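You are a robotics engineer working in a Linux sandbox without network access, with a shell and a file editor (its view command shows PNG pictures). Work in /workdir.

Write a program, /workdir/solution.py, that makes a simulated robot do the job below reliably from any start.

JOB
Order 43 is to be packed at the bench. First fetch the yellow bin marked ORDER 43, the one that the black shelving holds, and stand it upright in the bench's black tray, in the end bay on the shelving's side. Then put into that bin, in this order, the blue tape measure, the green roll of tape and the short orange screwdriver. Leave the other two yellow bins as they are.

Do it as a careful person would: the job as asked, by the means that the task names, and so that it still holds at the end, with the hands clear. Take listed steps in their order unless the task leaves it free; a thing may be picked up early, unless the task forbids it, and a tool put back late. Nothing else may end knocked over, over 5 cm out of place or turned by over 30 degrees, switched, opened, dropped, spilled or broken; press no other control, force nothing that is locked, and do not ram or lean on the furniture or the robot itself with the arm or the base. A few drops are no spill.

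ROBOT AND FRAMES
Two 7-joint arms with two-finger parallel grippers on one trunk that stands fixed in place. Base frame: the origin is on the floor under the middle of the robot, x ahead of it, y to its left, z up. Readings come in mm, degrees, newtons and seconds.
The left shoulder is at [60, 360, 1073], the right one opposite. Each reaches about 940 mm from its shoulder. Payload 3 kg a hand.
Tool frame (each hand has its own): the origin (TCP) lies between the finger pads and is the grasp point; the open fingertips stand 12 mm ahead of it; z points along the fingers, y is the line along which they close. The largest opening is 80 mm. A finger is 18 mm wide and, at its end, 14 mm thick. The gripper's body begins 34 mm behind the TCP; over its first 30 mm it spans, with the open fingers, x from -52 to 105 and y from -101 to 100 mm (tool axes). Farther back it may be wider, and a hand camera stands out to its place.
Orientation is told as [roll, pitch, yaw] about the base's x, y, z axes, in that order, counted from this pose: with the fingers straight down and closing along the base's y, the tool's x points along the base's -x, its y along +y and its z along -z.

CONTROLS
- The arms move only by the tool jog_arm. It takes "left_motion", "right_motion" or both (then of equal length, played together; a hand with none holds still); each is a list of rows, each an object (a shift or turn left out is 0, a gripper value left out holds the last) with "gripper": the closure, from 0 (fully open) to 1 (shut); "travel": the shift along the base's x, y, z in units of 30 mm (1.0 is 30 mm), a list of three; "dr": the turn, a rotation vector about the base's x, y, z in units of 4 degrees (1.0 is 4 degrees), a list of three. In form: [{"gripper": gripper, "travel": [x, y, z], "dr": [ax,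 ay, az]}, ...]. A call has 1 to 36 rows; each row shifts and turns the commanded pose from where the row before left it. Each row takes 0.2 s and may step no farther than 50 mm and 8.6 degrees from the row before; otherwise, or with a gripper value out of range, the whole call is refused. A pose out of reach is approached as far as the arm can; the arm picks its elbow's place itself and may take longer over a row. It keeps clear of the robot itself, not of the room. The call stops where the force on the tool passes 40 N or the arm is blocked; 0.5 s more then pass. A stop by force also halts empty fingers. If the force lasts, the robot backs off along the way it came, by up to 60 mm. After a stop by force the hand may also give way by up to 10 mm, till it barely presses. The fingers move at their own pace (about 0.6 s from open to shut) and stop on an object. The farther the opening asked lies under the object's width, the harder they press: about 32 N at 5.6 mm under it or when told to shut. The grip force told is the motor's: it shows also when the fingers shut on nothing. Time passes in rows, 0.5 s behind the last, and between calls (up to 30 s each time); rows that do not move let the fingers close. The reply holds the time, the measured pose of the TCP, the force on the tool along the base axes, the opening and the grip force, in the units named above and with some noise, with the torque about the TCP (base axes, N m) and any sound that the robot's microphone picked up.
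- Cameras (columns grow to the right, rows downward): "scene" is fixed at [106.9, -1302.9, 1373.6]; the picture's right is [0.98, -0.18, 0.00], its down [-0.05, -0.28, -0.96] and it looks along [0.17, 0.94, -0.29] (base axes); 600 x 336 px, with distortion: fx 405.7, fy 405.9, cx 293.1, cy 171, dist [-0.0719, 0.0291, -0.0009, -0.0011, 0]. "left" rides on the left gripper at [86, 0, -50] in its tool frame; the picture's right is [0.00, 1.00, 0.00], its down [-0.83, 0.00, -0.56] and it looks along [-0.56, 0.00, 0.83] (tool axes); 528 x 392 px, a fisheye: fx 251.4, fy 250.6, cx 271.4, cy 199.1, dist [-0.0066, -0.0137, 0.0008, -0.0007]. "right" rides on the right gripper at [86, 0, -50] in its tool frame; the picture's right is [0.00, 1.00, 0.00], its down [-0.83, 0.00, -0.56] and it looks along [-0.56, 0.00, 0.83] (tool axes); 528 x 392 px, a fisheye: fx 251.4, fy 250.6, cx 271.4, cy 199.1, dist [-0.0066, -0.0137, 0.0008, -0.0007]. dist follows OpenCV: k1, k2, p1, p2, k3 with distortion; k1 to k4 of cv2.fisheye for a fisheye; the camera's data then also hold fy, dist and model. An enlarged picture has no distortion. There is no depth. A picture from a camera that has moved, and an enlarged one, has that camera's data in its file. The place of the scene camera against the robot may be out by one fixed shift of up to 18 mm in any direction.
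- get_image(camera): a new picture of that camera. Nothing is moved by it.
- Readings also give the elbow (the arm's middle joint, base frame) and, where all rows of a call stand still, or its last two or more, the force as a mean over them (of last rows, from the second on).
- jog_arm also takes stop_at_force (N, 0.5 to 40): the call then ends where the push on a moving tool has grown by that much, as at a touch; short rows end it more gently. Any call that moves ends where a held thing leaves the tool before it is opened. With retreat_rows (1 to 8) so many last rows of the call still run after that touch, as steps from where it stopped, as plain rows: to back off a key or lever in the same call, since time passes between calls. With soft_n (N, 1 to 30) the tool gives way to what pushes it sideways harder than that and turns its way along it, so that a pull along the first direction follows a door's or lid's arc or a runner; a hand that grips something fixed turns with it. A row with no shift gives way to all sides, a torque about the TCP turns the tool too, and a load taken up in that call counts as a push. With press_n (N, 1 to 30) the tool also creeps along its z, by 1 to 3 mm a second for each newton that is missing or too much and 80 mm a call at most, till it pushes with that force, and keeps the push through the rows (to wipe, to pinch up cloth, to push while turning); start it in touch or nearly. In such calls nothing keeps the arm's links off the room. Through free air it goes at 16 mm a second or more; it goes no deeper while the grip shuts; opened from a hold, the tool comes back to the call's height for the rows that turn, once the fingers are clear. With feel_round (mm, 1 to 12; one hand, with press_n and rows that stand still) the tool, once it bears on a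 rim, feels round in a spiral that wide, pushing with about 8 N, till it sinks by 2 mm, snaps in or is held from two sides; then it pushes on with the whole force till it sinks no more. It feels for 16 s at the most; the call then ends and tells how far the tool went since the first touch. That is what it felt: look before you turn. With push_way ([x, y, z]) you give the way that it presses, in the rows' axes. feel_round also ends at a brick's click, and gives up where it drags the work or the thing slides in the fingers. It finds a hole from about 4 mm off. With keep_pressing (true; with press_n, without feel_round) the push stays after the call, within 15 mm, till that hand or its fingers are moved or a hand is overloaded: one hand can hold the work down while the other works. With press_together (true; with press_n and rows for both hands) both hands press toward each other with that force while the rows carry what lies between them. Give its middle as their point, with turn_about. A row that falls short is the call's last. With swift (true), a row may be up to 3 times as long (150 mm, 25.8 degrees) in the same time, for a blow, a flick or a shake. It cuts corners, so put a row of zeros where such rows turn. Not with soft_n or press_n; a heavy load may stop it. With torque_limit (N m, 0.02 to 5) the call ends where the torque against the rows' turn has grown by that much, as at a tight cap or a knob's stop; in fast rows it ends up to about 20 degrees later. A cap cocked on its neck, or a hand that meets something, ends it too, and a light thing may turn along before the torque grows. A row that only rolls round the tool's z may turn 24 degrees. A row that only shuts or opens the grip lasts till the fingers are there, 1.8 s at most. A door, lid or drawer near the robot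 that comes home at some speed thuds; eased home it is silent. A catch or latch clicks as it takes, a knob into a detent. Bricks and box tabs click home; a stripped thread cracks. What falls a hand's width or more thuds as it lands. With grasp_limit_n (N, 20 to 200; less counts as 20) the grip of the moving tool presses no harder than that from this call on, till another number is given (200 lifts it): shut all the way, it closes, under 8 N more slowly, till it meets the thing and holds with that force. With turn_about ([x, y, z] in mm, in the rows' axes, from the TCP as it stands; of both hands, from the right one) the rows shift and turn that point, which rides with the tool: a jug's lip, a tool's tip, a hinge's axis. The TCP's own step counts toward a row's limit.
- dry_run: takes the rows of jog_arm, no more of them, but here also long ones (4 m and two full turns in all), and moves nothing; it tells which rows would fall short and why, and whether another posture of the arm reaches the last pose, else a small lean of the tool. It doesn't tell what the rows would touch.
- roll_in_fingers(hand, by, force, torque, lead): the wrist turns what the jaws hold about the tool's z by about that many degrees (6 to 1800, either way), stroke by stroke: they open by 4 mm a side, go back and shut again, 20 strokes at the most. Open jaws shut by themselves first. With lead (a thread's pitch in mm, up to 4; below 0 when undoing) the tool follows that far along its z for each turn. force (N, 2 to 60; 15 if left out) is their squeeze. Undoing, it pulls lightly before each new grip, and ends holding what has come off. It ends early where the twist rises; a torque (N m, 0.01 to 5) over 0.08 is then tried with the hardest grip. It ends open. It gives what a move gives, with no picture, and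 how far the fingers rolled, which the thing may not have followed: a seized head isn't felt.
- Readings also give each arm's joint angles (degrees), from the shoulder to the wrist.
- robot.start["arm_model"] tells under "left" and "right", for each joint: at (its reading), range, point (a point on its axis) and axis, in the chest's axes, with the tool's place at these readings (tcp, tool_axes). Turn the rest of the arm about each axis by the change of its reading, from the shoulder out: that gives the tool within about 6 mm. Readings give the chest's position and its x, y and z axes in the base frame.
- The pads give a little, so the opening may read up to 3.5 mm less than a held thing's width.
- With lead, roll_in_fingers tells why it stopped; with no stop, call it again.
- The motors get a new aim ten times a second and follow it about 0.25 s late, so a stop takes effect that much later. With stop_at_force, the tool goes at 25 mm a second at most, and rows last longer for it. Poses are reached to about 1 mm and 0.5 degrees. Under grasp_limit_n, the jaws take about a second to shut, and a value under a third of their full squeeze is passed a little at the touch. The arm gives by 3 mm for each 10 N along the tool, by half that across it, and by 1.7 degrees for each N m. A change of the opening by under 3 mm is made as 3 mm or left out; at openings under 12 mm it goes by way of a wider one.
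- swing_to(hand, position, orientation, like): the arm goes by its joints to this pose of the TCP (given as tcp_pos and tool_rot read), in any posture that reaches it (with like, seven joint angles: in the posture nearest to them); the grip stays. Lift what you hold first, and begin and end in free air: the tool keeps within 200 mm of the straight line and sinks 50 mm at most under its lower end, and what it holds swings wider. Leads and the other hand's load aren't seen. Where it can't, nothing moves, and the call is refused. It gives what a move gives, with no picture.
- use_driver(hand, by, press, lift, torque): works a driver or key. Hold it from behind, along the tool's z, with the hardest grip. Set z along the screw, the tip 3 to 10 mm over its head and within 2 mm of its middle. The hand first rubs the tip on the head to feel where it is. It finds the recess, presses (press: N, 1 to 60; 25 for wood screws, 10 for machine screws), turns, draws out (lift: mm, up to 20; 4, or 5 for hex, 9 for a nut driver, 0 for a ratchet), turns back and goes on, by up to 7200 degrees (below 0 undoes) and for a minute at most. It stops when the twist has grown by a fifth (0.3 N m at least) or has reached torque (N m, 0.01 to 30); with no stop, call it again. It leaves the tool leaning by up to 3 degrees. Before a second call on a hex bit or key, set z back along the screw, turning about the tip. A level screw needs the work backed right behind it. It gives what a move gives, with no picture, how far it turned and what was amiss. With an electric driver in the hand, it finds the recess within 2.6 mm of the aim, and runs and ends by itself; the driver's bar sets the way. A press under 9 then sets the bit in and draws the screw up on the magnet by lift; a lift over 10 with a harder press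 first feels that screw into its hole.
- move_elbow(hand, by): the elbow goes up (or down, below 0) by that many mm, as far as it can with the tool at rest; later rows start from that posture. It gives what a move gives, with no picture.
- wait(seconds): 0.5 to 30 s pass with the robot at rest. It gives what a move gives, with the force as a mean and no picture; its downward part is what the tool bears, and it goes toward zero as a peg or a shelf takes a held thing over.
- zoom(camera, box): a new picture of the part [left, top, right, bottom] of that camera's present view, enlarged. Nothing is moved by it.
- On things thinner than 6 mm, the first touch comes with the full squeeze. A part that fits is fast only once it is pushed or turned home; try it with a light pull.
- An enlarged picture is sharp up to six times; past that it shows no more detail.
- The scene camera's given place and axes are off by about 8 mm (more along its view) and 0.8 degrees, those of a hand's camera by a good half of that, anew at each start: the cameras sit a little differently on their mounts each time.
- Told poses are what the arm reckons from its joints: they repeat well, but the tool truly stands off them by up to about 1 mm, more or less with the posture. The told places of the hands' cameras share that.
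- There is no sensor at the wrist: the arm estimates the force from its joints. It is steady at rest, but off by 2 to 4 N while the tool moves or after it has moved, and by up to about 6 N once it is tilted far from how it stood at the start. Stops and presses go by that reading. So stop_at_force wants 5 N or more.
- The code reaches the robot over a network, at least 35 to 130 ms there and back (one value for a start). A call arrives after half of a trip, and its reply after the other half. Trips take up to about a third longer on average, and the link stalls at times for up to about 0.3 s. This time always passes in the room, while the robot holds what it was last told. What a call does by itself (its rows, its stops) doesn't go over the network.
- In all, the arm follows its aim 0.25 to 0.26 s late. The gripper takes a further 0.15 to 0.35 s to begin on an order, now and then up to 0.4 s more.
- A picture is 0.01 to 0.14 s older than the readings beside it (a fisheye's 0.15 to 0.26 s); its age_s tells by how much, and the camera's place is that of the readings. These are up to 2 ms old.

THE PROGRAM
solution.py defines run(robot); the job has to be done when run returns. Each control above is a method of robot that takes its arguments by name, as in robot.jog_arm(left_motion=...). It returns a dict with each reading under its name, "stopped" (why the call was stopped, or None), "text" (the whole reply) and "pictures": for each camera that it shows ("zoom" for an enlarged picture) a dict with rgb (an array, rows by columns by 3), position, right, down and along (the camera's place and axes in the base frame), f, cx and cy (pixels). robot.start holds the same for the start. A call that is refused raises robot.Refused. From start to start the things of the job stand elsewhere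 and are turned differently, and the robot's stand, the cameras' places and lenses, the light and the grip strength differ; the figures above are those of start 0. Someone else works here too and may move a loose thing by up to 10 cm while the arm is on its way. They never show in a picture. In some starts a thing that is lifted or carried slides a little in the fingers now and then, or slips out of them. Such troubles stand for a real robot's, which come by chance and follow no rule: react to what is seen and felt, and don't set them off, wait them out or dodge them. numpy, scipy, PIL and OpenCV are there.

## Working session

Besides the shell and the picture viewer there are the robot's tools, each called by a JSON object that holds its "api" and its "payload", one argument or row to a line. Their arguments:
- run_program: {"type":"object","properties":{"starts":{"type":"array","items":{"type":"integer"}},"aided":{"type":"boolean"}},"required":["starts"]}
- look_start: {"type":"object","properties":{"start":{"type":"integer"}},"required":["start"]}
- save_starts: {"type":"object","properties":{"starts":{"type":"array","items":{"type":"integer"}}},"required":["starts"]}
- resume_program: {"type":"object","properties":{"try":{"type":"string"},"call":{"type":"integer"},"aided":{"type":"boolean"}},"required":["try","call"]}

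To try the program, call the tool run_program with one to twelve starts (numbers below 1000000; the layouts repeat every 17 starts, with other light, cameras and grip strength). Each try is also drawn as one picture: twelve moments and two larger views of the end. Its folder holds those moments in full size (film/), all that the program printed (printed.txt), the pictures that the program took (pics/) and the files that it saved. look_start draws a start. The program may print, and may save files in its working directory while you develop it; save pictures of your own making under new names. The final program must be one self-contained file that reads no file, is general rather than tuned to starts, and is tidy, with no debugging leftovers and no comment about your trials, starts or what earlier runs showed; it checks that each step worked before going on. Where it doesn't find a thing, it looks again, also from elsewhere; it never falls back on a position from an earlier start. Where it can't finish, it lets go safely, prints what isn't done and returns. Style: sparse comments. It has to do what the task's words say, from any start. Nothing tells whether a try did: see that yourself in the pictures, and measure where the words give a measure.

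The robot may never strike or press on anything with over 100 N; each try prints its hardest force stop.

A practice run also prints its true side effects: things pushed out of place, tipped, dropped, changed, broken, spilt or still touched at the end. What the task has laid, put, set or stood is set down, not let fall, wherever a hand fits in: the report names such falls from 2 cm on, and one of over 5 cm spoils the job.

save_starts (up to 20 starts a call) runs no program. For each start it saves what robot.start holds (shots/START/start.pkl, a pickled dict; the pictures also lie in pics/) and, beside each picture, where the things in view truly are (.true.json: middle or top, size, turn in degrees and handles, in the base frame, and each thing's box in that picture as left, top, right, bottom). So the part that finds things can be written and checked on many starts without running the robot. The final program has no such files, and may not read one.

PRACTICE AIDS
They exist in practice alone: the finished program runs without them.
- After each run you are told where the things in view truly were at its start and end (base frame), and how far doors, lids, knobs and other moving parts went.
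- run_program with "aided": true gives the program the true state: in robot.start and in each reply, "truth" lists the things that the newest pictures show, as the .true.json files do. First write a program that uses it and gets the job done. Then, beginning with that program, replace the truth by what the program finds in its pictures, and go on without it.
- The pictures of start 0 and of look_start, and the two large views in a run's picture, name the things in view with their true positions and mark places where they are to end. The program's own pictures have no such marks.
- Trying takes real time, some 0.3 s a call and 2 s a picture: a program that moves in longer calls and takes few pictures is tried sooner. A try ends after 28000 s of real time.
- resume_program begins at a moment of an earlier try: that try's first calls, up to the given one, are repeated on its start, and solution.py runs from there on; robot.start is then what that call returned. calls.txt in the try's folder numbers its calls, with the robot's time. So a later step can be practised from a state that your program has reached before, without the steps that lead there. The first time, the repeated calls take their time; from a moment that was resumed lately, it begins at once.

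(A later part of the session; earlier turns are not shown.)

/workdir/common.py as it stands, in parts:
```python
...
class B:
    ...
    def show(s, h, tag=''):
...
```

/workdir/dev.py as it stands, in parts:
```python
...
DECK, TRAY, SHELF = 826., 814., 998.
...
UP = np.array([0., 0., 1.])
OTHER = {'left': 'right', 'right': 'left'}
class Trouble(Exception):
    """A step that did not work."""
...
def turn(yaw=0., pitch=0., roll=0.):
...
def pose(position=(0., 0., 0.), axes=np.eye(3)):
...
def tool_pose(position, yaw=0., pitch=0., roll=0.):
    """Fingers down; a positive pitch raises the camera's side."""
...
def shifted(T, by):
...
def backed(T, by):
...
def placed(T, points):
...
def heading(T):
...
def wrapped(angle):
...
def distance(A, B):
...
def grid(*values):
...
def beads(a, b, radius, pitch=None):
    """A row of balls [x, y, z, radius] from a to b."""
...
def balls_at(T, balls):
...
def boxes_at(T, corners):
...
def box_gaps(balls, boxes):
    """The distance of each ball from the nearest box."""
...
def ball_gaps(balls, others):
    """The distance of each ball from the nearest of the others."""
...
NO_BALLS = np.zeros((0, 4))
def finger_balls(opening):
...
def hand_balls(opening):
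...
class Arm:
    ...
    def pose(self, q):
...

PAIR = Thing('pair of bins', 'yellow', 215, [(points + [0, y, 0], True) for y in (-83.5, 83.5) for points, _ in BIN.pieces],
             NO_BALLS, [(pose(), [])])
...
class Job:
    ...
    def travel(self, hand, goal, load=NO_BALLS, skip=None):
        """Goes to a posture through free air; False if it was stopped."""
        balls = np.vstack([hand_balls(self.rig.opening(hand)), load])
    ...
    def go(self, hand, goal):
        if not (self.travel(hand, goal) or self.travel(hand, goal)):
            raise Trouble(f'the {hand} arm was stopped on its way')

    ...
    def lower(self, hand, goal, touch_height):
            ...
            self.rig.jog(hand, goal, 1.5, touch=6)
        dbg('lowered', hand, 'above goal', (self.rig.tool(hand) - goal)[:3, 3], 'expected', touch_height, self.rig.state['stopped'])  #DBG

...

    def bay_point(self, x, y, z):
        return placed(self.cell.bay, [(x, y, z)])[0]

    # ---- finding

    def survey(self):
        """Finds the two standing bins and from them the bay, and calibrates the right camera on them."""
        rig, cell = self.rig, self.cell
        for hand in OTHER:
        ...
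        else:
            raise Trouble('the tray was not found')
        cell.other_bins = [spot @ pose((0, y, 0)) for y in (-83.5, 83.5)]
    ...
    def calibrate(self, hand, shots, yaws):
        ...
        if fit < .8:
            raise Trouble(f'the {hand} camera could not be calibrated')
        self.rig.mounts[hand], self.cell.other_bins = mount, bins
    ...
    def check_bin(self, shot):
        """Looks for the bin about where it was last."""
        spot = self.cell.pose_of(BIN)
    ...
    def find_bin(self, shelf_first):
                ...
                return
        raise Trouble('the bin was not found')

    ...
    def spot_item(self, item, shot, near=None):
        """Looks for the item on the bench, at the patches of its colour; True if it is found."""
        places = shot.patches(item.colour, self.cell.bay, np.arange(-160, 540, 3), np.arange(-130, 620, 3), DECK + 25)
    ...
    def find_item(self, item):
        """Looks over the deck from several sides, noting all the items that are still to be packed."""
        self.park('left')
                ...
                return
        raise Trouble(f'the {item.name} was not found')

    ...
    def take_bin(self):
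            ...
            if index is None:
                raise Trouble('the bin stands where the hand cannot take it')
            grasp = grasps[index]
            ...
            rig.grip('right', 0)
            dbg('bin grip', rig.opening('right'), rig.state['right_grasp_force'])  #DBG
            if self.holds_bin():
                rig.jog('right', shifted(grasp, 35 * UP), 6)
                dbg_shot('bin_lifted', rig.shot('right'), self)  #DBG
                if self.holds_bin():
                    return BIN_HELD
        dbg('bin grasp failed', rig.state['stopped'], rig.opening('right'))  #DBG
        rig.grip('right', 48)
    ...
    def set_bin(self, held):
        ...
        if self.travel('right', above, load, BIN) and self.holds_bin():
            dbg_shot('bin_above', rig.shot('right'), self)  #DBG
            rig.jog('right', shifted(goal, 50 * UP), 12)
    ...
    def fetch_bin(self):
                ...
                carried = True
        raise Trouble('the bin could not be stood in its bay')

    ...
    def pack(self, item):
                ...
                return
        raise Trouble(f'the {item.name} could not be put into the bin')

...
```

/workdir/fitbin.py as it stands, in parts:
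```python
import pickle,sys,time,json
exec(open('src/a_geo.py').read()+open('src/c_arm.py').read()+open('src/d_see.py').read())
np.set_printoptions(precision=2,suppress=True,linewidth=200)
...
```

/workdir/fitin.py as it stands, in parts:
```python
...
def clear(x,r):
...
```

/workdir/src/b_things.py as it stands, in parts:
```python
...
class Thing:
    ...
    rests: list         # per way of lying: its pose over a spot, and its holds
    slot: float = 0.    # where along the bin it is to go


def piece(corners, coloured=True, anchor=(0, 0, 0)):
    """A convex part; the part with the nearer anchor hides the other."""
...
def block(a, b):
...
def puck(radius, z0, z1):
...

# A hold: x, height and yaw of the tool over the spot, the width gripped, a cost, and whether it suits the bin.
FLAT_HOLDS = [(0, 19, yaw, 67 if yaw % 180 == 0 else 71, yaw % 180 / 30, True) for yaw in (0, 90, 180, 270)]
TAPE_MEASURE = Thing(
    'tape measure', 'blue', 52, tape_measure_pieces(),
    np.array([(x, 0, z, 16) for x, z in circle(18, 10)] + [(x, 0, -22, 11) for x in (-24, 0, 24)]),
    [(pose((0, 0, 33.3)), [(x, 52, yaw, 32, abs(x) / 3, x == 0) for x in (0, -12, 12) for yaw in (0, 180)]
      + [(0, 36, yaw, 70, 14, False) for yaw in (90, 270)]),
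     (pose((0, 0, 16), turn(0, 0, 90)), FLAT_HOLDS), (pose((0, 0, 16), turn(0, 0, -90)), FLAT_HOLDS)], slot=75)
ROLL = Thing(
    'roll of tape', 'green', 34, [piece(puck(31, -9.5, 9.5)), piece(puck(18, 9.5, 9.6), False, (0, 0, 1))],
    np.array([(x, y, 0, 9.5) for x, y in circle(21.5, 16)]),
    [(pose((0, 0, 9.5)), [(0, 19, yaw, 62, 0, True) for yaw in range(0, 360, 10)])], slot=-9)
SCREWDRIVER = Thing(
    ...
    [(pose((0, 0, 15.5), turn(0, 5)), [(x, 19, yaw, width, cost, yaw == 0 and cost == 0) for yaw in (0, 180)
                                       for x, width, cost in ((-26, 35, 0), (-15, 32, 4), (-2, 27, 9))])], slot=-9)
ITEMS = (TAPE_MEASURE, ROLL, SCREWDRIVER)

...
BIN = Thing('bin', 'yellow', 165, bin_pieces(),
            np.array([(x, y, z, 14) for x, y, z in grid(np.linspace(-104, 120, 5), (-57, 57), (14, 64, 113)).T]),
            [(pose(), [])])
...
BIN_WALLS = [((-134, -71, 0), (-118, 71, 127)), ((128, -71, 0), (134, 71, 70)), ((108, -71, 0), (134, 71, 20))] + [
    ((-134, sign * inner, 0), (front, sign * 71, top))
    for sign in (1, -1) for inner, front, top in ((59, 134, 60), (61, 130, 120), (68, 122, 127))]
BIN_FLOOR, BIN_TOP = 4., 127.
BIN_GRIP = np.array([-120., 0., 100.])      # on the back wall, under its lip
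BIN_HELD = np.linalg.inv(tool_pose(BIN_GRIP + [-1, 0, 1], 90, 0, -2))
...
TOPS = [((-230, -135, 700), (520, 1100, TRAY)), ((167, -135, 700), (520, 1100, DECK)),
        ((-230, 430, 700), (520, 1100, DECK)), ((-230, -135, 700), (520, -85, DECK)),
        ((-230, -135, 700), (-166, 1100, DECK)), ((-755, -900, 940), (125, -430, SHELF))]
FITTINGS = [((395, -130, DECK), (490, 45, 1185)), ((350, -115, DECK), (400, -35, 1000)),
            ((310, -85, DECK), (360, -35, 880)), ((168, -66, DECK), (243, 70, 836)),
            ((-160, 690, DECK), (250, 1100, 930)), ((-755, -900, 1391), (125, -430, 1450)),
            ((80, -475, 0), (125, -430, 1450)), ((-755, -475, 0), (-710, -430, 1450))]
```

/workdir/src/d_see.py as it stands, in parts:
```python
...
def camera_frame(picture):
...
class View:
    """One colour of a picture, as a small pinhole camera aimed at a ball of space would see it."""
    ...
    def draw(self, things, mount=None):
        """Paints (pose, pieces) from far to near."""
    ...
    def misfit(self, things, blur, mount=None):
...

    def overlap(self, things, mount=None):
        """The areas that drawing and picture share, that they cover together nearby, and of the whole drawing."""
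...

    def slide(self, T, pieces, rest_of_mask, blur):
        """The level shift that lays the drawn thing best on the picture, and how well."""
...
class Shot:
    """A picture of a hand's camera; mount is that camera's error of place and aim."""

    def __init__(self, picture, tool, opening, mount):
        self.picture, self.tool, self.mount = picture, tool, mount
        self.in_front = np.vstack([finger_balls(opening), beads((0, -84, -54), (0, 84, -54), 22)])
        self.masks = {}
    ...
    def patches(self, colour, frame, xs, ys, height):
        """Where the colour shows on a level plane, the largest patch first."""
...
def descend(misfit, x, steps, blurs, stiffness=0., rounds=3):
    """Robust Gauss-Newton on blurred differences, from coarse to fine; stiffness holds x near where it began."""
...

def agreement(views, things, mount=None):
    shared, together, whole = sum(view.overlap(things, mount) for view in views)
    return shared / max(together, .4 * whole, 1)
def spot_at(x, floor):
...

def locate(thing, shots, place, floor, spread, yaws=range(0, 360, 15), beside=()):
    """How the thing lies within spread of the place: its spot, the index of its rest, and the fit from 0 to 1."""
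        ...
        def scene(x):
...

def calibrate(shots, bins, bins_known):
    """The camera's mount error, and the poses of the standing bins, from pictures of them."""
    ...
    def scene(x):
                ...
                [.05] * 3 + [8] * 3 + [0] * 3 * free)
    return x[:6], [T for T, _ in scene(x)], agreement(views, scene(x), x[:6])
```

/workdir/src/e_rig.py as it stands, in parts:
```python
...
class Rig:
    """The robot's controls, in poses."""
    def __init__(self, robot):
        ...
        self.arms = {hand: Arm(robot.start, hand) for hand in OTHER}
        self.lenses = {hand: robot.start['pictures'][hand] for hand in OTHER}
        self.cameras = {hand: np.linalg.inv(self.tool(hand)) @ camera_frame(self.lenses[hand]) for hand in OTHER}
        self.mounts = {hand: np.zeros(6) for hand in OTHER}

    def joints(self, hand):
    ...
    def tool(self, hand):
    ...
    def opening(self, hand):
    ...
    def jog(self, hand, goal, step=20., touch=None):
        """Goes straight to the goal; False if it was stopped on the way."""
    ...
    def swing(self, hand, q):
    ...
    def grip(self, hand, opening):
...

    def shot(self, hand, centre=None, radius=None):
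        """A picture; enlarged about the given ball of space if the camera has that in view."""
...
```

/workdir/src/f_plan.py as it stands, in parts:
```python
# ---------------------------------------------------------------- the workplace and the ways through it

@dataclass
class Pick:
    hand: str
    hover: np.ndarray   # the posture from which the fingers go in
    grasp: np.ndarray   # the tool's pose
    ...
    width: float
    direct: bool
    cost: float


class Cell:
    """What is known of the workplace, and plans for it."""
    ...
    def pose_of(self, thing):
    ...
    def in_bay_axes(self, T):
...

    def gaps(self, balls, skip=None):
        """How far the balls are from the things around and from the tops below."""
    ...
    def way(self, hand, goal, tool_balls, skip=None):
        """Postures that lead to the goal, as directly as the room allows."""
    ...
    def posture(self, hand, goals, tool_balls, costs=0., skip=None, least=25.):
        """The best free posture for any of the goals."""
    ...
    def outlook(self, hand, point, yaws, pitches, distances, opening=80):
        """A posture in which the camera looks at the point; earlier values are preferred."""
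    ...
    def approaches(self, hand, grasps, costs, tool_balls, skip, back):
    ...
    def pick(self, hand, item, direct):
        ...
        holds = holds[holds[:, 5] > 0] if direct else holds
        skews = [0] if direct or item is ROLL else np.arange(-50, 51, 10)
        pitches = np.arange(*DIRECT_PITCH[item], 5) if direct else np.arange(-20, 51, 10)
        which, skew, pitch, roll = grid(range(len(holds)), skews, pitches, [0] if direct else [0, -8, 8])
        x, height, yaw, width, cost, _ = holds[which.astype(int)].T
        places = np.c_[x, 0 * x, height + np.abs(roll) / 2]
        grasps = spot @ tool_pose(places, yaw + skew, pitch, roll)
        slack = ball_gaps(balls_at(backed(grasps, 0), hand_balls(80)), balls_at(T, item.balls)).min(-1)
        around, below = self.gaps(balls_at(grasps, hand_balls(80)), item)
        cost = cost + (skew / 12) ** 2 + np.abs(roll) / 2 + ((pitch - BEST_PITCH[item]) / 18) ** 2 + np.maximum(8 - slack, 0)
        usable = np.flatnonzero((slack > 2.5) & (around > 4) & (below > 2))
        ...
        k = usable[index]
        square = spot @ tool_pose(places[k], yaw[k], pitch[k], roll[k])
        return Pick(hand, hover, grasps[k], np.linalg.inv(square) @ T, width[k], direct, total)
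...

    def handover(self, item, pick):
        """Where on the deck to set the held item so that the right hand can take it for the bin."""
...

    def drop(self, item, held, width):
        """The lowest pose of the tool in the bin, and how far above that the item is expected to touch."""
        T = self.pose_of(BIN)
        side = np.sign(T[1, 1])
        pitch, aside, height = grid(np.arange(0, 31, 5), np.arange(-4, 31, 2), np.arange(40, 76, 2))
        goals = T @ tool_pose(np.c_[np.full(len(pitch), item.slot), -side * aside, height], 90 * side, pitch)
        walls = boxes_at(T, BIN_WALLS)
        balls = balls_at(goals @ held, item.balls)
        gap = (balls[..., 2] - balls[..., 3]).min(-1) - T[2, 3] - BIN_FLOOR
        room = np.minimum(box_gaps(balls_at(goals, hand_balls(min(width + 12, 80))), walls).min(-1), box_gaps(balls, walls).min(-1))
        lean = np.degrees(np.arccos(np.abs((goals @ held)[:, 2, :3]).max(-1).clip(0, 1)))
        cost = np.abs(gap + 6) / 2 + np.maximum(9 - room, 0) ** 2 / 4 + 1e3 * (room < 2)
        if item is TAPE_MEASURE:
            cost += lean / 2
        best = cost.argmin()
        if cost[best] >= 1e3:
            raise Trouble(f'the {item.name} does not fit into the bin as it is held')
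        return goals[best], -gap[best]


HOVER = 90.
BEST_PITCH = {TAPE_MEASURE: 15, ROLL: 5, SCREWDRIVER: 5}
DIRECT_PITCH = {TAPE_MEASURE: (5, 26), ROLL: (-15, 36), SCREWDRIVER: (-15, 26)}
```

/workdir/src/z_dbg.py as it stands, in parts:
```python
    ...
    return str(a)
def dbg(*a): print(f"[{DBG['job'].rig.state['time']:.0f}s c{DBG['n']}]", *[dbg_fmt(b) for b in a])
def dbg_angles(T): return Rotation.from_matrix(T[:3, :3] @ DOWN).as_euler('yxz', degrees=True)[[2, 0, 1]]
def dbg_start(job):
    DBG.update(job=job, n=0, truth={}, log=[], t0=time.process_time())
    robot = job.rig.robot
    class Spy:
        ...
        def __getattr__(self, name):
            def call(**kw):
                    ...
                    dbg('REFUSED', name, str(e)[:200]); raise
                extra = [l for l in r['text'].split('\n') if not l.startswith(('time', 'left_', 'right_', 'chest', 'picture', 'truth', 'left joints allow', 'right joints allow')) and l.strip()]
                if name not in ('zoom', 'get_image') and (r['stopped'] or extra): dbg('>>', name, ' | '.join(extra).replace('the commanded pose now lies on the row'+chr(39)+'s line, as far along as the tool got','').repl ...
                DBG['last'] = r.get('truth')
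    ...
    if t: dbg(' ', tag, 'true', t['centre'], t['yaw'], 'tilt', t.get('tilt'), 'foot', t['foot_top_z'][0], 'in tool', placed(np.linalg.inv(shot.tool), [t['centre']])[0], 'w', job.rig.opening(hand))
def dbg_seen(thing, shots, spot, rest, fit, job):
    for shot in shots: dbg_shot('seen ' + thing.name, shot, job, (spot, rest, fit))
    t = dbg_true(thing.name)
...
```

View /workdir/pics/a.png

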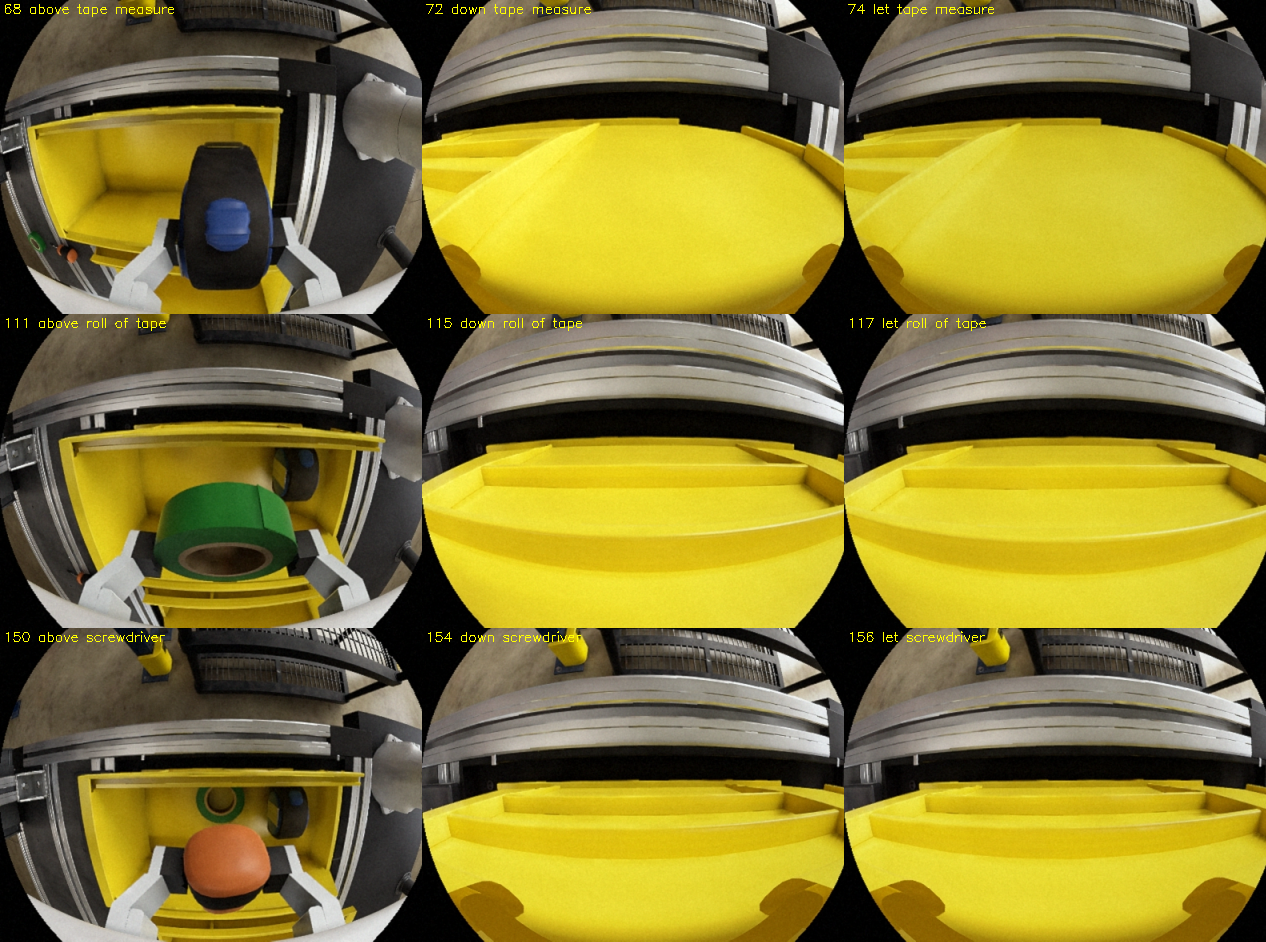

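```bash
cd /workdir; cp -r src src_v1; python3 - <<'E'
p='src/b_things.py'; s=open(p).read()
s=s.replace("""    slot: float = 0.    # where along the bin it is to go
""","""    slot: float = 0.    # where along the bin it is to go
    seat: tuple = (0, 0, 0)     # where in the tool a hold comes to lie
    pitches: tuple = ()         # of the tool when it takes the thing for the bin: least, best, most
""")
s=s.replace("FLAT_HOLDS)], slot=75)","FLAT_HOLDS)],\n    slot=75, pitches=(5, 15, 25))")
s=s.replace("""    [(pose((0, 0, 9.5)), [(0, 19, yaw, 62, 0, True) for yaw in range(0, 360, 10)])], slot=-9)""",
"""    [(pose((0, 0, 9.5)), [(0, 9.5, yaw, 62, 0, True) for yaw in range(0, 360, 10)]),
     (pose((0, 0, 31), turn(0, 0, 90)), [(0, 42, yaw, 19, 0, True) for yaw in (0, 180)])],
    slot=-9, seat=(-4, 0, 9), pitches=(-15, 10, 35))""")
s=s.replace("""piece(puck(18, 9.5, 9.6), False, (0, 0, 1))],""","""piece(puck(18, 9.5, 9.6), False, (0, 0, 1)),
                                  piece(puck(18, -9.5, -9.6), False, (0, 0, -1))],""")
s=s.replace("(-2, 27, 9))])], slot=-9)","(-2, 27, 9))])],\n    slot=-9, pitches=(-15, 10, 25))")
s=s.replace("# A hold: x, height and yaw of the tool over the spot,","# A hold: its x and height over the spot, the tool's yaw,")
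s=s.replace("((-230, -135, 700), (-166, 1100, DECK)), ((-755, -900, 940), (125, -430, SHELF))]","((-230, -135, 700), (-166, 1100, DECK)), ((168, -66, 700), (243, 70, 836)),\n        ((-755, -900, 940), (125, -430, SHELF))]")
s=s.replace("((310, -85, DECK), (360, -35, 880)), ((168, -66, DECK), (243, 70, 836)),\n            ((-160, 690, DECK), (250, 1100, 930)), ((-755, -900, 1391), (125, -430, 1450)),","((310, -85, DECK), (360, -35, 880)), ((-160, 690, DECK), (250, 1100, 930)),\n            ((-755, -900, 1391), (125, -430, 1450)),")
open(p,'w').write(s)

p='src/d_see.py'; s=open(p).read()
a=s.index("    def overlap(self"); b=s.index("    def slide(self")
s=s[:a]+'''    def overlap(self, things, beside=(), mount=None):
        """The areas that drawing and picture share, that they cover together nearby, and of the whole drawing."""
        whole = self.draw(things, mount)
        free = self.open * (1 - self.draw(beside, mount))
        drawn = whole * free
        near = cv2.dilate(drawn, np.ones((self.size // 12,) * 2, np.uint8)) * free
        return np.array([np.minimum(drawn, self.mask).sum(), np.maximum(drawn, self.mask * near).sum(), whole.sum()])

'''+s[b:]
s=s.replace('''def agreement(views, things, mount=None):
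    shared, together, whole = sum(view.overlap(things, mount) for view in views)''','''def agreement(views, things, beside=(), mount=None):
    shared, together, whole = sum(view.overlap(things, beside, mount) for view in views)''')
s=s.replace("agreement(views, scene(x), x[:6])","agreement(views, scene(x), mount=x[:6])")
s=s.replace('''    def __init__(self, picture, tool, opening, mount):
        self.picture, self.tool, self.mount = picture, tool, mount
        self.in_front = np.vstack([finger_balls(opening), beads((0, -84, -54), (0, 84, -54), 22)])''','''    def __init__(self, picture, tool, opening, mount, load=NO_BALLS):
        self.picture, self.tool, self.mount = picture, tool, mount
        self.in_front = np.vstack([finger_balls(opening), beads((0, -84, -54), (0, 84, -54), 22), load + [0, 0, 0, 6]])''')
a=s.index("def locate("); b=s.index("def calibrate(")
s=s[:a]+'''def locate(thing, shot, place, floor, spread, yaws=range(0, 360, 15), beside=()):
    """How the thing lies within spread of the place: its spot, the index of its rest, and the fit from 0 to 1."""
    size, middle = (240, floor + 75) if thing.colour == 'yellow' else (128, floor + thing.rests[0][0][2, 3])
    wide = View(shot, thing.colour, (*place[:2], middle), thing.radius + spread, size)
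    blur = size * thing.radius / (thing.radius + spread) / 40
    target = cv2.GaussianBlur(wide.mask * wide.open * (1 - wide.draw(beside)), (0, 0), blur)
    guesses = []
    for rest, yaw in itertools.product(range(len(thing.rests)), yaws):
        shift, gain = wide.slide(spot_at((*place[:2], yaw), floor) @ thing.rests[rest][0], thing.pieces, target, blur)
        guesses.append((gain, rest, np.r_[place[:2] + shift[:2], yaw]))
    guesses.sort(key=lambda guess: -guess[0])
    view = View(shot, thing.colour, (*guesses[0][2][:2], middle), 1.35 * thing.radius, size)
    step = 2.7 * thing.radius / size

    def drawn(x, rest):
        return spot_at(x, floor) @ thing.rests[rest][0], thing.pieces

    results = []
    for _, rest, x in guesses:
        if len(results) == 4:
            break
        if any(rest == old[1] and (thing is ROLL and rest == 0 or abs(wrapped(x[2] - old[0][2])) < 35) for old in results):
            continue
        x = descend(lambda x, blur: view.misfit([*beside, drawn(x, rest)], blur),
                    x, (step, step, 90 * step / thing.radius), (6, 3, 1.5), (0, 0, 1e-4))
        results.append((x, rest, np.abs(view.misfit([*beside, drawn(x, rest)], 1)).sum()))
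    x, rest, _ = min(results, key=lambda result: result[2])
    return spot_at(x, floor), rest, agreement([view], [drawn(x, rest)], beside)


'''+s[b:]
open(p,'w').write(s)

p='src/e_rig.py'; s=open(p).read()
a=s.index("    def shot(self")
s=s[:a]+'''    def shot(self, hand, load=NO_BALLS):
        self.state = self.robot.wait(seconds=.5)
        picture = self.robot.get_image(camera=hand)['pictures'][hand]
        return Shot(picture, self.tool(hand), self.opening(hand), self.mounts[hand], load)


'''
s=s.replace("""        self.lenses = {hand: robot.start['pictures'][hand] for hand in OTHER}
        self.cameras = {hand: np.linalg.inv(self.tool(hand)) @ camera_frame(self.lenses[hand]) for hand in OTHER}
""","""        self.cameras = {hand: np.linalg.inv(self.tool(hand)) @ camera_frame(robot.start['pictures'][hand])
                        for hand in OTHER}
""")
open(p,'w').write(s)

p='src/f_plan.py'; s=open(p).read()
s=s.replace("""    def gaps(self, balls, skip=None):""","""    def bay_point(self, x, y, z):
        return placed(self.bay, [(x, y, z)])[0]

    def floor_under(self, point):
        x, y, _ = point - self.bay[:3, 3]
        return max((b[2] for a, b in TOPS if a[0] < x < b[0] and a[1] < y < b[1]), default=DECK)

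    def gaps(self, balls, skip=None):""")
s=s.replace("""        skews = [0] if direct or item is ROLL else np.arange(-50, 51, 10)
        pitches = np.arange(*DIRECT_PITCH[item], 5) if direct else np.arange(-20, 51, 10)
""","""        least, best, most = item.pitches
        skews = [0] if direct or len(holds) > 12 else np.arange(-50, 51, 10)
        pitches = np.arange(least, most + 1, 5) if direct else np.arange(-20, 51, 10)
""")
s=s.replace("""        grasps = spot @ tool_pose(places, yaw + skew, pitch, roll)
        slack = ball_gaps(balls_at(backed(grasps, 0), hand_balls(80)), balls_at(T, item.balls)).min(-1)""","""        seat = pose(np.negative(item.seat))
        grasps = spot @ tool_pose(places, yaw + skew, pitch, roll) @ seat
        slack = ball_gaps(balls_at(grasps, hand_balls(80)), balls_at(T, item.balls)).min(-1)""")
s=s.replace("((pitch - BEST_PITCH[item]) / 18)","((pitch - best) / 18)")
s=s.replace("square = spot @ tool_pose(places[k], yaw[k], pitch[k], roll[k])","square = spot @ tool_pose(places[k], yaw[k], pitch[k], roll[k]) @ seat")
a=s.index("    def drop(self")
s=s[:a]+'''    def drop(self, item, held, width):
        """The tool's poses over the bin and lowest in it, and how far above the lowest the item should touch."""
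        T = self.pose_of(BIN)
        side = np.sign(T[1, 1])
        pitch, aside, height = grid(np.arange(0, 31, 2.5), np.arange(-4, 37, 2), np.arange(32, 80, 2))
        goals = T @ tool_pose(np.c_[np.full(len(pitch), item.slot), -side * aside, height], 90 * side, pitch)
        walls = boxes_at(T, BIN_WALLS)
        load = balls_at(goals @ held, item.balls)
        hand = balls_at(shifted(goals, 4 * UP), hand_balls(min(width + LOOSE, 80)))
        gap = (load[..., 2] - load[..., 3]).min(-1) - T[2, 3] - BIN_FLOOR
        room = np.minimum(box_gaps(hand, walls).min(-1), box_gaps(load, walls).min(-1) + 2)
        lean = np.degrees(np.arccos(np.abs((goals @ held)[:, 2, :3]).max(-1).clip(0, 1)))
        cost = np.abs(gap + 6) / 2 + np.maximum(9 - room, 0) ** 2 / 8 + 1e3 * (room < 4)
        cost += lean / (2 if item is TAPE_MEASURE else 4)
        best = cost.argmin()
        if cost[best] >= 1e3:
            raise Trouble(f'the {item.name} does not fit into the bin as it is held')
        inward = side * T[:3, 1] * min(aside[best], 16)
        return shifted(goals[best], inward + (BIN_TOP + 25 - gap[best]) * UP), goals[best], -gap[best]


'''
s=s.replace("# ---------------------------------------------------------------- the workplace and the ways through it\n","# ---------------------------------------------------------------- the workplace and the ways through it\n\nHOVER = 90.     # how far before a grasp the hand stops to look\nLOOSE = 12.     # how far the fingers open to let go inside the bin\n\n")
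s=s.replace("""    direct: bool
    cost: float
""","""    direct: bool        # whether the thing can go into the bin in this grip
    cost: float
""")
open(p,'w').write(s)
E
cat > src/g_job.py <<'E'
# ---------------------------------------------------------------- the job

PAIR = Thing('pair of bins', 'yellow', 215, [(points + [0, y, 0], True) for y in (-83.5, 83.5) for points, _ in BIN.pieces],
             NO_BALLS, [(pose(), [])])
PAIR_TO_BAY = np.array([13.5, -255.5, -TRAY])
BIN_IN_BAY = pose((10, 0, TRAY), turn(180))


class Job:
    def __init__(self, robot):
        self.rig = Rig(robot)
        self.cell = Cell(self.rig)
        self.calibrated = set()
        self.done = []

    # ---- moving

    def travel(self, hand, goal, load=NO_BALLS, skip=None):
        """Goes to a posture through free air; False if it was stopped."""
        balls = np.vstack([hand_balls(self.rig.opening(hand)), load])
        return all(self.rig.swing(hand, q) for q in self.cell.way(hand, goal, balls, skip))

    def go(self, hand, goal):
        if not (self.travel(hand, goal) or self.travel(hand, goal)):
            raise Trouble(f'the {hand} arm was stopped on its way')

    def parked(self, hand):
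        return tool_pose((330, 1.25 * self.rig.arms[hand].shoulder[1], 1300))

    def park(self, hand):
        goal = self.parked(hand)
        if distance(self.rig.tool(hand), goal) > 30:
            self.go(hand, self.cell.posture(hand, goal[None], hand_balls(80)))

    def look(self, hand, point, yaws, pitches, distances):
        self.go(hand, self.cell.outlook(hand, np.asarray(point, float), yaws, pitches, distances))
        return self.rig.shot(hand)

    def looks(self, hand, outlooks, pitches, distances):
        """Yields each point that the camera can be aimed at, with its picture."""
        for point, yaws in outlooks:
            try:
                yield point, self.look(hand, point, yaws, pitches, distances)
            except Trouble:
                continue

    def lower(self, hand, goal, touch_height):
        """Goes down to a touch or the goal, slowly near the height expected; how far above that height it ended."""
        if self.rig.jog(hand, shifted(goal, (max(touch_height, 0) + 10) * UP), 5, touch=9):
            self.rig.jog(hand, goal, 1.5, touch=6)
        dbg('lowered', hand, 'above goal', (self.rig.tool(hand) - goal)[:3, 3], 'expected', touch_height)  #DBG
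        return (self.rig.tool(hand) - goal)[2, 3] - max(touch_height, 0)

    def holds(self, hand, width):
        return abs(self.rig.opening(hand) - width) < min(.6 * width, 7)

    def let_go(self, hand, opening=80):
        self.rig.grip(hand, opening)
        self.rig.jog(hand, backed(self.rig.tool(hand), HOVER), 12)
        if opening < 80:
            self.rig.grip(hand, 80)

    def withdraw(self):
        """Sets down whatever a hand still holds, and takes both hands clear."""
        for hand in OTHER:
            try:
                if self.rig.opening(hand) > 1 and self.rig.state[f'{hand}_grasp_force'] > 5:
                    self.rig.jog(hand, shifted(self.rig.tool(hand), -300 * UP), 4, touch=7)
                    self.let_go(hand, min(self.rig.opening(hand) + 40, 80))
                self.park(hand)
            except (Trouble, self.rig.robot.Refused) as trouble:
                print(f'The {hand} hand could not be taken clear: {trouble}.')

    # ---- finding

    def survey(self):
        """Finds the two standing bins and from them the end bay, and calibrates the right camera on them."""
        rig, cell = self.rig, self.cell
        for hand in OTHER:
            level = self.parked(hand)
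            level[2, 3] = max(level[2, 3], rig.tool(hand)[2, 3] + 20)
            rig.jog(hand, level, 35)
        outlooks = [(np.array([x, y, 900]), (0, -20)) for x, y in ((430, -50), (600, -150), (450, 150), (350, -250))]
        for point, shot in self.looks('right', outlooks, (10, 20), (520,)):
            spot, _, fit = locate(PAIR, shot, point, TRAY, 220, (-8, 0, 8))
            dbg('pair', spot[:3, 3], heading(spot), fit)  #DBG
            if fit > .75:
                break
        else:
            raise Trouble('the tray was not found')
        cell.other_bins = [spot @ pose((0, y, 0)) for y in (-83.5, 83.5)]
        cell.bay = pose(spot[:3, 3] + PAIR_TO_BAY)
        self.calibrate('right', [shot], (-80, 90, 170))
        cell.bay = pose(np.mean(cell.other_bins, 0)[:3, 3] + PAIR_TO_BAY)
        dbg('bay', cell.bay[:3, 3], [(T[:3, 3], heading(T)) for T in cell.other_bins])  #DBG

    def calibrate(self, hand, shots, yaws):
        cell = self.cell
        middle = np.mean(cell.other_bins, 0)[:3, 3] + 90 * UP
        for yaw, away in zip(yaws, (400, 300, 340)):
            shots.append(self.look(hand, middle, (yaw, yaw + 20, yaw - 20), (12, 24, 0), (away, away + 60)))
        for shot in shots: dbg_shot('cal', shot, self)  #DBG
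        bins = cell.other_bins + ([cell.pose_of(BIN)] if BIN in self.done else [])
        mount, bins, fit = calibrate(shots, bins, bool(self.calibrated))
        dbg('mount', hand, mount, fit)  #DBG
        if fit < .8:
            raise Trouble(f'the {hand} camera could not be calibrated')
        self.rig.mounts[hand], cell.other_bins = mount, bins[:2]
        self.calibrated.add(hand)

    def spot_bin(self, shot, place, floor, spread, yaws=range(0, 360, 15)):
        beside = [(T, BIN.pieces) for T in self.cell.other_bins]
        spot, _, fit = locate(BIN, shot, place, floor, spread, yaws, beside)
        dbg_seen(BIN, shot, spot, 0, fit, self)  #DBG
        if fit > .7:
            self.cell.lying[BIN] = spot, 0
        return fit > .7

    def check_bin(self, shot):
        """Looks for the bin about where it was last."""
        spot = self.cell.pose_of(BIN)
        return self.spot_bin(shot, spot[:3, 3], spot[2, 3], 110, heading(spot) + np.arange(-30, 31, 10))

    def find_bin(self, shelf_first):
        shelf = [(self.cell.bay_point(x, -520, SHELF + 70), (-90, -70, -110)) for x in (-310, -60, -500)]
        tray = [(self.cell.bay_point(0, 0, TRAY + 70), yaws) for yaws in ((70, 50), (0, -20))]
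        for point, shot in self.looks('right', shelf + tray if shelf_first else tray + shelf, (0, -12, 12), (370, 430)):
            if self.spot_bin(shot, point, point[2] - 70, 170):
                return
        raise Trouble('the bin was not found')

    def spot_item(self, item, shot, near=None):
        """Looks for the item on the bench, at the patches of its colour; True if it is found."""
        cell = self.cell
        places = shot.patches(item.colour, cell.bay, np.arange(-160, 560, 3), np.arange(-130, 680, 3), DECK + 25)
        if near is not None:
            places = [place for place in places if np.linalg.norm((place - near)[:2]) < 150]
        found = [locate(item, shot, place, cell.floor_under(place), 30) for place in places[:3]]
        spot, rest, fit = max(found, key=lambda result: result[2], default=(pose(), 0, 0))
        dbg_seen(item, shot, spot, rest, fit, self)  #DBG
        if fit > .4:
            cell.lying[item] = spot, rest
        return fit > .4

    def find_item(self, item):
        """Looks over the deck from several sides, noting all the items that are still to be packed."""
        self.park('left')
        outlooks = [(self.cell.bay_point(x, y, DECK + 20), yaws) for x, y, yaws in (
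            (330, 250, (10, 30)), (330, 380, (60, 90)), (300, 100, (-60, -40)), (200, 150, (170, 150)), (100, 250, (90, 60)))]
        for _, shot in self.looks('right', outlooks, (0, 12, -12), (340, 400)):
            if item in [other for other in ITEMS if other not in self.done and self.spot_item(other, shot)]:
                return
        raise Trouble(f'the {item.name} was not found')

    def missing_from_bin(self, items):
        """Looks into the bin; those of the items that it does not show."""
        middle = self.cell.pose_of(BIN)[:3, 3] + 20 * UP
        for _, shot in self.looks('right', [(middle, yaws) for yaws in ((90, 70), (0, -20))], (34, 26), (330, 380)):
            self.check_bin(shot)
            inside = self.cell.pose_of(BIN), np.arange(-112, 120, 2), np.arange(-56, 57, 2), 30
            items = [item for item in items if not shot.patches(item.colour, *inside)]
            dbg('missing', [item.name for item in items])  #DBG
            if not items:
                break
        return items

    # ---- the bin

    def bin_in_bay(self):
        T = self.cell.in_bay_axes(self.cell.pose_of(BIN))
        feet = placed(T, block((-118, -66, 0), (96, 66, 0)))
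        return bool((np.abs(feet[:, :2]) < (163, 79)).all()) and T[2, 3] < SHELF

    def take_bin(self):
        """Grips the bin's back wall under the lip and lifts it; False if that failed."""
        rig, cell = self.rig, self.cell
        leans = np.array([8, 12, 16, 20, 26])
        for _ in range(6):
            grasps = cell.pose_of(BIN) @ tool_pose(BIN_GRIP, 90, 0, -leans)
            index, hover, _ = cell.approaches('right', grasps, (leans - 8) / 2, hand_balls(48), BIN, HOVER)
            if index is None:
                raise Trouble('the bin stands where the hand cannot take it')
            grasp = grasps[index]
            if distance(rig.tool('right'), backed(grasp, 50)) < 6:
                break
            if distance(rig.tool('right'), backed(grasp, HOVER)) < 15:
                rig.jog('right', backed(grasp, 50))
            else:
                self.go('right', hover)
            if not self.check_bin(rig.shot('right')):
                return False
        else:
            return False
        rig.grip('right', 48)
        if rig.jog('right', grasp, 4, touch=9):
            rig.grip('right', 0)
            dbg('bin grip', rig.opening('right'), rig.state['right_grasp_force'])  #DBG
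            if self.holds('right', BIN_WALL):
                rig.jog('right', shifted(grasp, 35 * UP), 6)
                dbg_shot('bin_lifted', rig.shot('right'), self)  #DBG
                if self.holds('right', BIN_WALL):
                    return True
        dbg('bin grasp failed', rig.opening('right'))  #DBG
        self.let_go('right', 48)
        return False

    def set_bin(self):
        rig, cell = self.rig, self.cell
        load = balls_at(BIN_HELD, BIN.balls)
        goal = cell.bay @ BIN_IN_BAY @ np.linalg.inv(BIN_HELD)
        above = cell.posture('right', shifted(goal, 190 * UP)[None], np.vstack([hand_balls(0), load]), skip=BIN)
        for _ in range(2):
            if self.holds('right', BIN_WALL) and self.travel('right', above, load, BIN):
                dbg_shot('bin_above', rig.shot('right'), self)  #DBG
                if rig.jog('right', shifted(goal, 50 * UP), 12):
                    self.lower('right', shifted(goal, -10 * UP), 10)
                    cell.lying[BIN] = cell.bay @ BIN_IN_BAY, 0
                    self.let_go('right', 48)
                    return
        dbg('bin lost', rig.opening('right'))  #DBG
        if self.holds('right', BIN_WALL):
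            raise Trouble('the arm was stopped with the bin')
        rig.grip('right', 80)

    def fetch_bin(self):
        for _ in range(6):
            self.find_bin(BIN not in self.cell.lying or self.cell.pose_of(BIN)[2, 3] == SHELF)
            if self.bin_in_bay():
                self.done.append(BIN)
                return
            if self.take_bin():
                self.set_bin()
        raise Trouble('the bin could not be stood in its bay')

    # ---- the items

    def reach_for(self, item):
        """Brings a hand just before the item, looking anew at each halt; the pick, or None if the item is lost."""
        rig, cell = self.rig, self.cell
        seen_by = None
        for _ in range(9):
            pick = cell.best_pick(item)
            hand, near = pick.hand, backed(pick.grasp, 50)
            dbg('pick', item.name, hand, pick.direct, 'cost', pick.cost, pick.grasp[:3, 3], dbg_angles(pick.grasp), pick.hover)  #DBG
            at_hand = hand == seen_by and np.abs(rig.joints(hand) - pick.hover).max() < 25
            if at_hand and distance(rig.tool(hand), near) < 15:
                rig.jog(hand, near)
                return pick
            if at_hand and distance(rig.tool(hand), backed(pick.grasp, HOVER)) < 35:
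                rig.jog(hand, near, 12)
            else:
                if seen_by:
                    rig.jog(seen_by, shifted(rig.tool(seen_by), 30 * UP))
                self.park(OTHER[hand])
                if hand not in self.calibrated:
                    self.calibrate(hand, [], (-90, 0, 90))
                self.go(hand, pick.hover)
            if not self.spot_item(item, rig.shot(hand), cell.pose_of(item)[:3, 3]):
                break
            seen_by = hand
        del cell.lying[item]
        return None

    def take(self, item, pick):
        """Goes in, grips and lifts; False if that failed."""
        rig, hand = self.rig, pick.hand
        if rig.jog(hand, pick.grasp, 3, touch=8):
            dbg_shot('at ' + item.name, rig.shot(hand), self)  #DBG
            rig.grip(hand, 0)
            dbg('grip', rig.opening(hand), rig.state[hand + '_grasp_force'])  #DBG
            if self.holds(hand, pick.width):
                rig.jog(hand, shifted(backed(pick.grasp, 15), 25 * UP), 6)
                dbg_shot('lifted ' + item.name, rig.shot(hand), self)  #DBG
                if self.holds(hand, pick.width):
                    return True
        dbg('grasp failed', rig.opening(hand))  #DBG
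        self.let_go(hand)
        return False

    def carry(self, item, pick, goal):
        """Takes the held item to a posture; False, with the fingers open, if it slipped out."""
        for _ in range(2):
            arrived = self.travel(pick.hand, goal, balls_at(pick.held, item.balls))
            if self.rig.opening(pick.hand) < pick.width - 12 or 'left the tool' in (self.rig.state['stopped'] or ''):
                dbg('LOST', item.name, self.rig.tool(pick.hand)[:3, 3])  #DBG
                self.rig.grip(pick.hand, 80)
                return False
            if arrived:
                return True
        raise Trouble(f'the arm was stopped with the {item.name}')

    def hand_over(self, item, pick):
        """Moves the item to where the right hand can take it for the bin."""
        rig, cell, hand = self.rig, self.cell, pick.hand
        goal, hover, spot = cell.handover(item, pick)
        dbg('handover', goal[:3, 3], dbg_angles(goal))  #DBG
        rest = cell.lying.pop(item)[1]
        if self.take(item, pick) and self.carry(item, pick, hover):
            if rig.jog(hand, shifted(goal, 35 * UP), 12):
                dbg_shot('over ' + item.name, rig.shot(hand), self)  #DBG
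                self.lower(hand, shifted(goal, -4 * UP), 4)
                cell.lying[item] = spot, rest
            self.let_go(hand)

    def put_in(self, item, pick):
        rig, cell = self.rig, self.cell
        load = balls_at(pick.held, item.balls)
        balls = np.vstack([hand_balls(pick.width), load])
        above = cell.drop(item, pick.held, pick.width)[0]
        gate = shifted(above, (cell.bay_point(235, 20, 0) - above[:3, 3]) * [1, 1, 0])
        del cell.lying[item]
        if not (self.take(item, pick) and self.carry(item, pick, cell.posture('right', gate[None], balls, least=10))):
            return
        if self.carry(item, pick, cell.posture('right', above[None], balls, least=10)):
            for _ in range(3):
                self.check_bin(rig.shot('right', load))
                dbg_shot('above ' + item.name, rig.shot('right'), self)  #DBG
                above, goal, touch = cell.drop(item, pick.held, pick.width)
                dbg('drop', placed(np.linalg.inv(cell.pose_of(BIN)), goal[None, :3, 3]), dbg_angles(goal), touch)  #DBG
                if rig.jog('right', above) and rig.jog('right', shifted(goal, 45 * UP), 5, touch=9):
                    self.lower('right', goal, touch)
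                if rig.opening('right') < pick.width - 12 or distance(rig.tool('right'), goal) < max(touch, 0) + 30:
                    break
                rig.jog('right', above, 10)
            else:
                raise Trouble(f'the {item.name} met something on its way into the bin')
            dbg_shot('down ' + item.name, rig.shot('right'), self)  #DBG
            rig.grip('right', min(rig.opening('right') + LOOSE, 80))
            dbg_shot('let ' + item.name, rig.shot('right'), self)  #DBG
            rig.jog('right', shifted(rig.tool('right'), 45 * UP), 8)
            rig.jog('right', above, 12)
            rig.grip('right', 80)
        if not self.missing_from_bin([item]):
            self.done.append(item)

    def pack(self, item):
        for _ in range(10):
            if item not in self.cell.lying:
                self.find_item(item)
            pick = self.reach_for(item)
            if pick:
                (self.put_in if pick.direct else self.hand_over)(item, pick)
            if item in self.done:
                return
        raise Trouble(f'the {item.name} could not be put into the bin')


def run(robot):
    job = Job(robot)
    dbg_start(job)  #DBG
    try:
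        job.survey()
        job.fetch_bin()
        for item in ITEMS:
            job.pack(item)
    except (Trouble, robot.Refused) as trouble:
        print(f'Stopped: {trouble}.')
    except Exception:  #DBG
        import traceback; traceback.print_exc()  #DBG
    job.withdraw()
    undone = [thing.name for thing in (BIN, *ITEMS) if thing not in job.done]
    print(f'Not in place: {", ".join(undone)}.' if undone else 'Order 43 is packed.')
    dbg_end()  #DBG
E
python3 - <<'E'
p='/workdir/src/b_things.py'; s=open(p).read()
s=s.replace("BIN_FLOOR, BIN_TOP = 4., 127.","BIN_FLOOR, BIN_TOP, BIN_WALL = 4., 127., 3.")
open(p,'w').write(s)
p='/workdir/src/z_dbg.py'; s=open(p).read()
s=s.replace("""*[dbg_fmt(b) for b in a])\ndef dbg_angles""","""*[dbg_fmt(b) for b in a], file=DBG['f'], flush=True)\ndef dbg_angles""")
s=s.replace("t0=time.process_time())","t0=time.process_time(), f=open('dbg.txt', 'w'))")
s=s.replace("""def dbg_seen(thing, shots, spot, rest, fit, job):
    for shot in shots: dbg_shot('seen ' + thing.name, shot, job, (spot, rest, fit))""","""def dbg_seen(thing, shot, spot, rest, fit, job):
    dbg_shot('seen ' + thing.name, shot, job, (spot, rest, fit))""")
s=s.replace("'left joints allow', 'right joints allow')","'left joints allow', 'right joints allow', 'stops so far', 'hardest press')")
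s=s.replace("[:200] if extra","[:130] if extra")
s=s.replace("if name not in ('zoom', 'get_image') and","if name not in ('zoom', 'get_image', 'wait') and")
open(p,'w').write(s)
E
cd /workdir; ./build.sh; cat t2.py; cat t1.py | head -40
```

```text
from t1 import *
import sys
def setq(rig,h,q):
    T=rig.arms[h].pose(q); rig.state=dict(rig.state)
    rig.state.update({h+'_joint angles':list(q),h+'_tcp_pos':T[:3,3],h+'_tool_rot':Rotation.from_matrix(T[:3,:3]@DOWN).as_euler('xyz',degrees=True)})
def setup(n):
    job=Job(Fake(n)); rig,cell=job.rig,job.cell; T=truth(n); bay=np.array(T['right tray bay']['top'])*[1,1,0]
    cell.bay=pose(bay); cell.other_bins=[pose(bay+(-14,172,TRAY)),pose(bay+(-13,339,TRAY))]
    rig.swing=lambda h,q:(setq(rig,h,q),True)[1]
    for h in OTHER: setq(rig,h,cell.posture(h,job.parked(h)[None],hand_balls(80)))
    cell.lying[BIN]=cell.bay@BIN_IN_BAY,0
    for it in ITEMS:
        t=T[TRUE_NAMES[it.name]]; cell.lying[it]=spot_at((*t['centre'][:2],t['yaw']),DECK),0
    return job
def plan(job,it):
    rig,cell=job.rig,job.cell; o=''
    for k in range(3):
        p=cell.best_pick(it); o+=f" [{p.hand[0]} {'D' if p.direct else 'relay'} {p.cost:.1f} {dbg_angles(p.grasp).round().astype(int).tolist()} w{p.width:.0f} sk{wrapped(heading(p.grasp@p.held)-heading(cell.pose_of(it))):.0f}]"
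        job.park(OTHER[p.hand]); job.go(p.hand,p.hover); load=balls_at(p.held,it.balls)
        if p.direct:
            del cell.lying[it]; goal,touch=cell.drop(it,p.held,p.width)
            balls=np.vstack([hand_balls(p.width),load])
            rise = TRAY + BIN_TOP + 25 - (balls_at(goal, balls) @ [0, 0, 1, -1]).min()
            above = shifted(goal, rise * UP); gate = shifted(above, (job.bay_point(235, 20, 0) - above[:3, 3]) * [1, 1, 0])
            for via in (gate,above): job.travel('right',cell.posture('right',via[None],balls,least=10),load)
            return o+f" drop {placed(np.linalg.inv(cell.pose_of(BIN)), goal[None, :3, 3])[0]} p{dbg_angles(goal)[1]:.0f} t{touch:.0f}"
        g,hover,spot=cell.handover(it,p); rest=cell.lying.pop(it)[1]; job.travel(p.hand,hover,load); cell.lying[it]=spot,rest
        o+=f" ->{(spot[:2,3]-cell.bay[:2,3]).round()}"
    return o+' NOT DIRECT'
if __name__=='__main__':
  for n in map(int,sys.argv[1:]):
    job=setup(n)
    for it in ITEMS:
        t=time.time()
        try: o=plan(job,it)
        except Trouble as e: o=' TROUBLE '+str(e); job.cell.lying.pop(it,None)
        print(n,it.name[:4],o,f'{time.time()-t:.1f}s',flush=True)
from dev import *
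import json
NAMES={v:k for k,v in TRUE_NAMES.items()}
class Fake:
    class Refused(Exception): pass
    def __init__(s,n): s.start=pickle.load(open(f'shots/{n}/start.pkl','rb'))
def truth(n):
    T={}
    for c in ('scene','left','right'):
        for t in json.load(open(f'shots/{n}/pics/000_{c}.true.json'))['things']: T.setdefault(t['name'],t)
    return T
if __name__=='__main__':
  for n in range(17):
    job=Job(Fake(n)); rig,cell=job.rig,job.cell; T=truth(n); bay=np.array(T['right tray bay']['top'])*[1,1,0]
    sh=Shot(rig.lenses['left'],rig.tool('left'),80,np.zeros(6)); t=time.time()
    spot,_,fit=locate(PAIR,[sh],np.array((430,-50)),TRAY,220,(-8,0,8))
    o=f"{n} pair {spot[:3,3]+PAIR_TO_BAY-bay} {heading(spot):.1f} {fit:.2f} {time.time()-t:.1f}s"
    cell.bay=pose(bay)
    for it in ITEMS:
        t=time.time(); tr=T[TRUE_NAMES[it.name]]
        pl=sh.patches(it.colour,cell.bay,np.arange(-160,540,3),np.arange(-130,620,3),DECK+25)
        f=[locate(it,[sh],p,DECK,30,(0,) if it is ROLL else range(0,360,15)) for p in pl[:3]]
        s,r,fit=max(f,key=lambda r:r[2],default=(pose(),0,0))
        o+=f" | {len(pl)} {s[:2,3]-tr['centre'][:2]} {wrapped(heading(s)-tr['yaw'])*(it is not ROLL):.0f} r{r} {fit:.2f} {time.time()-t:.1f}s"
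    print(o)
```

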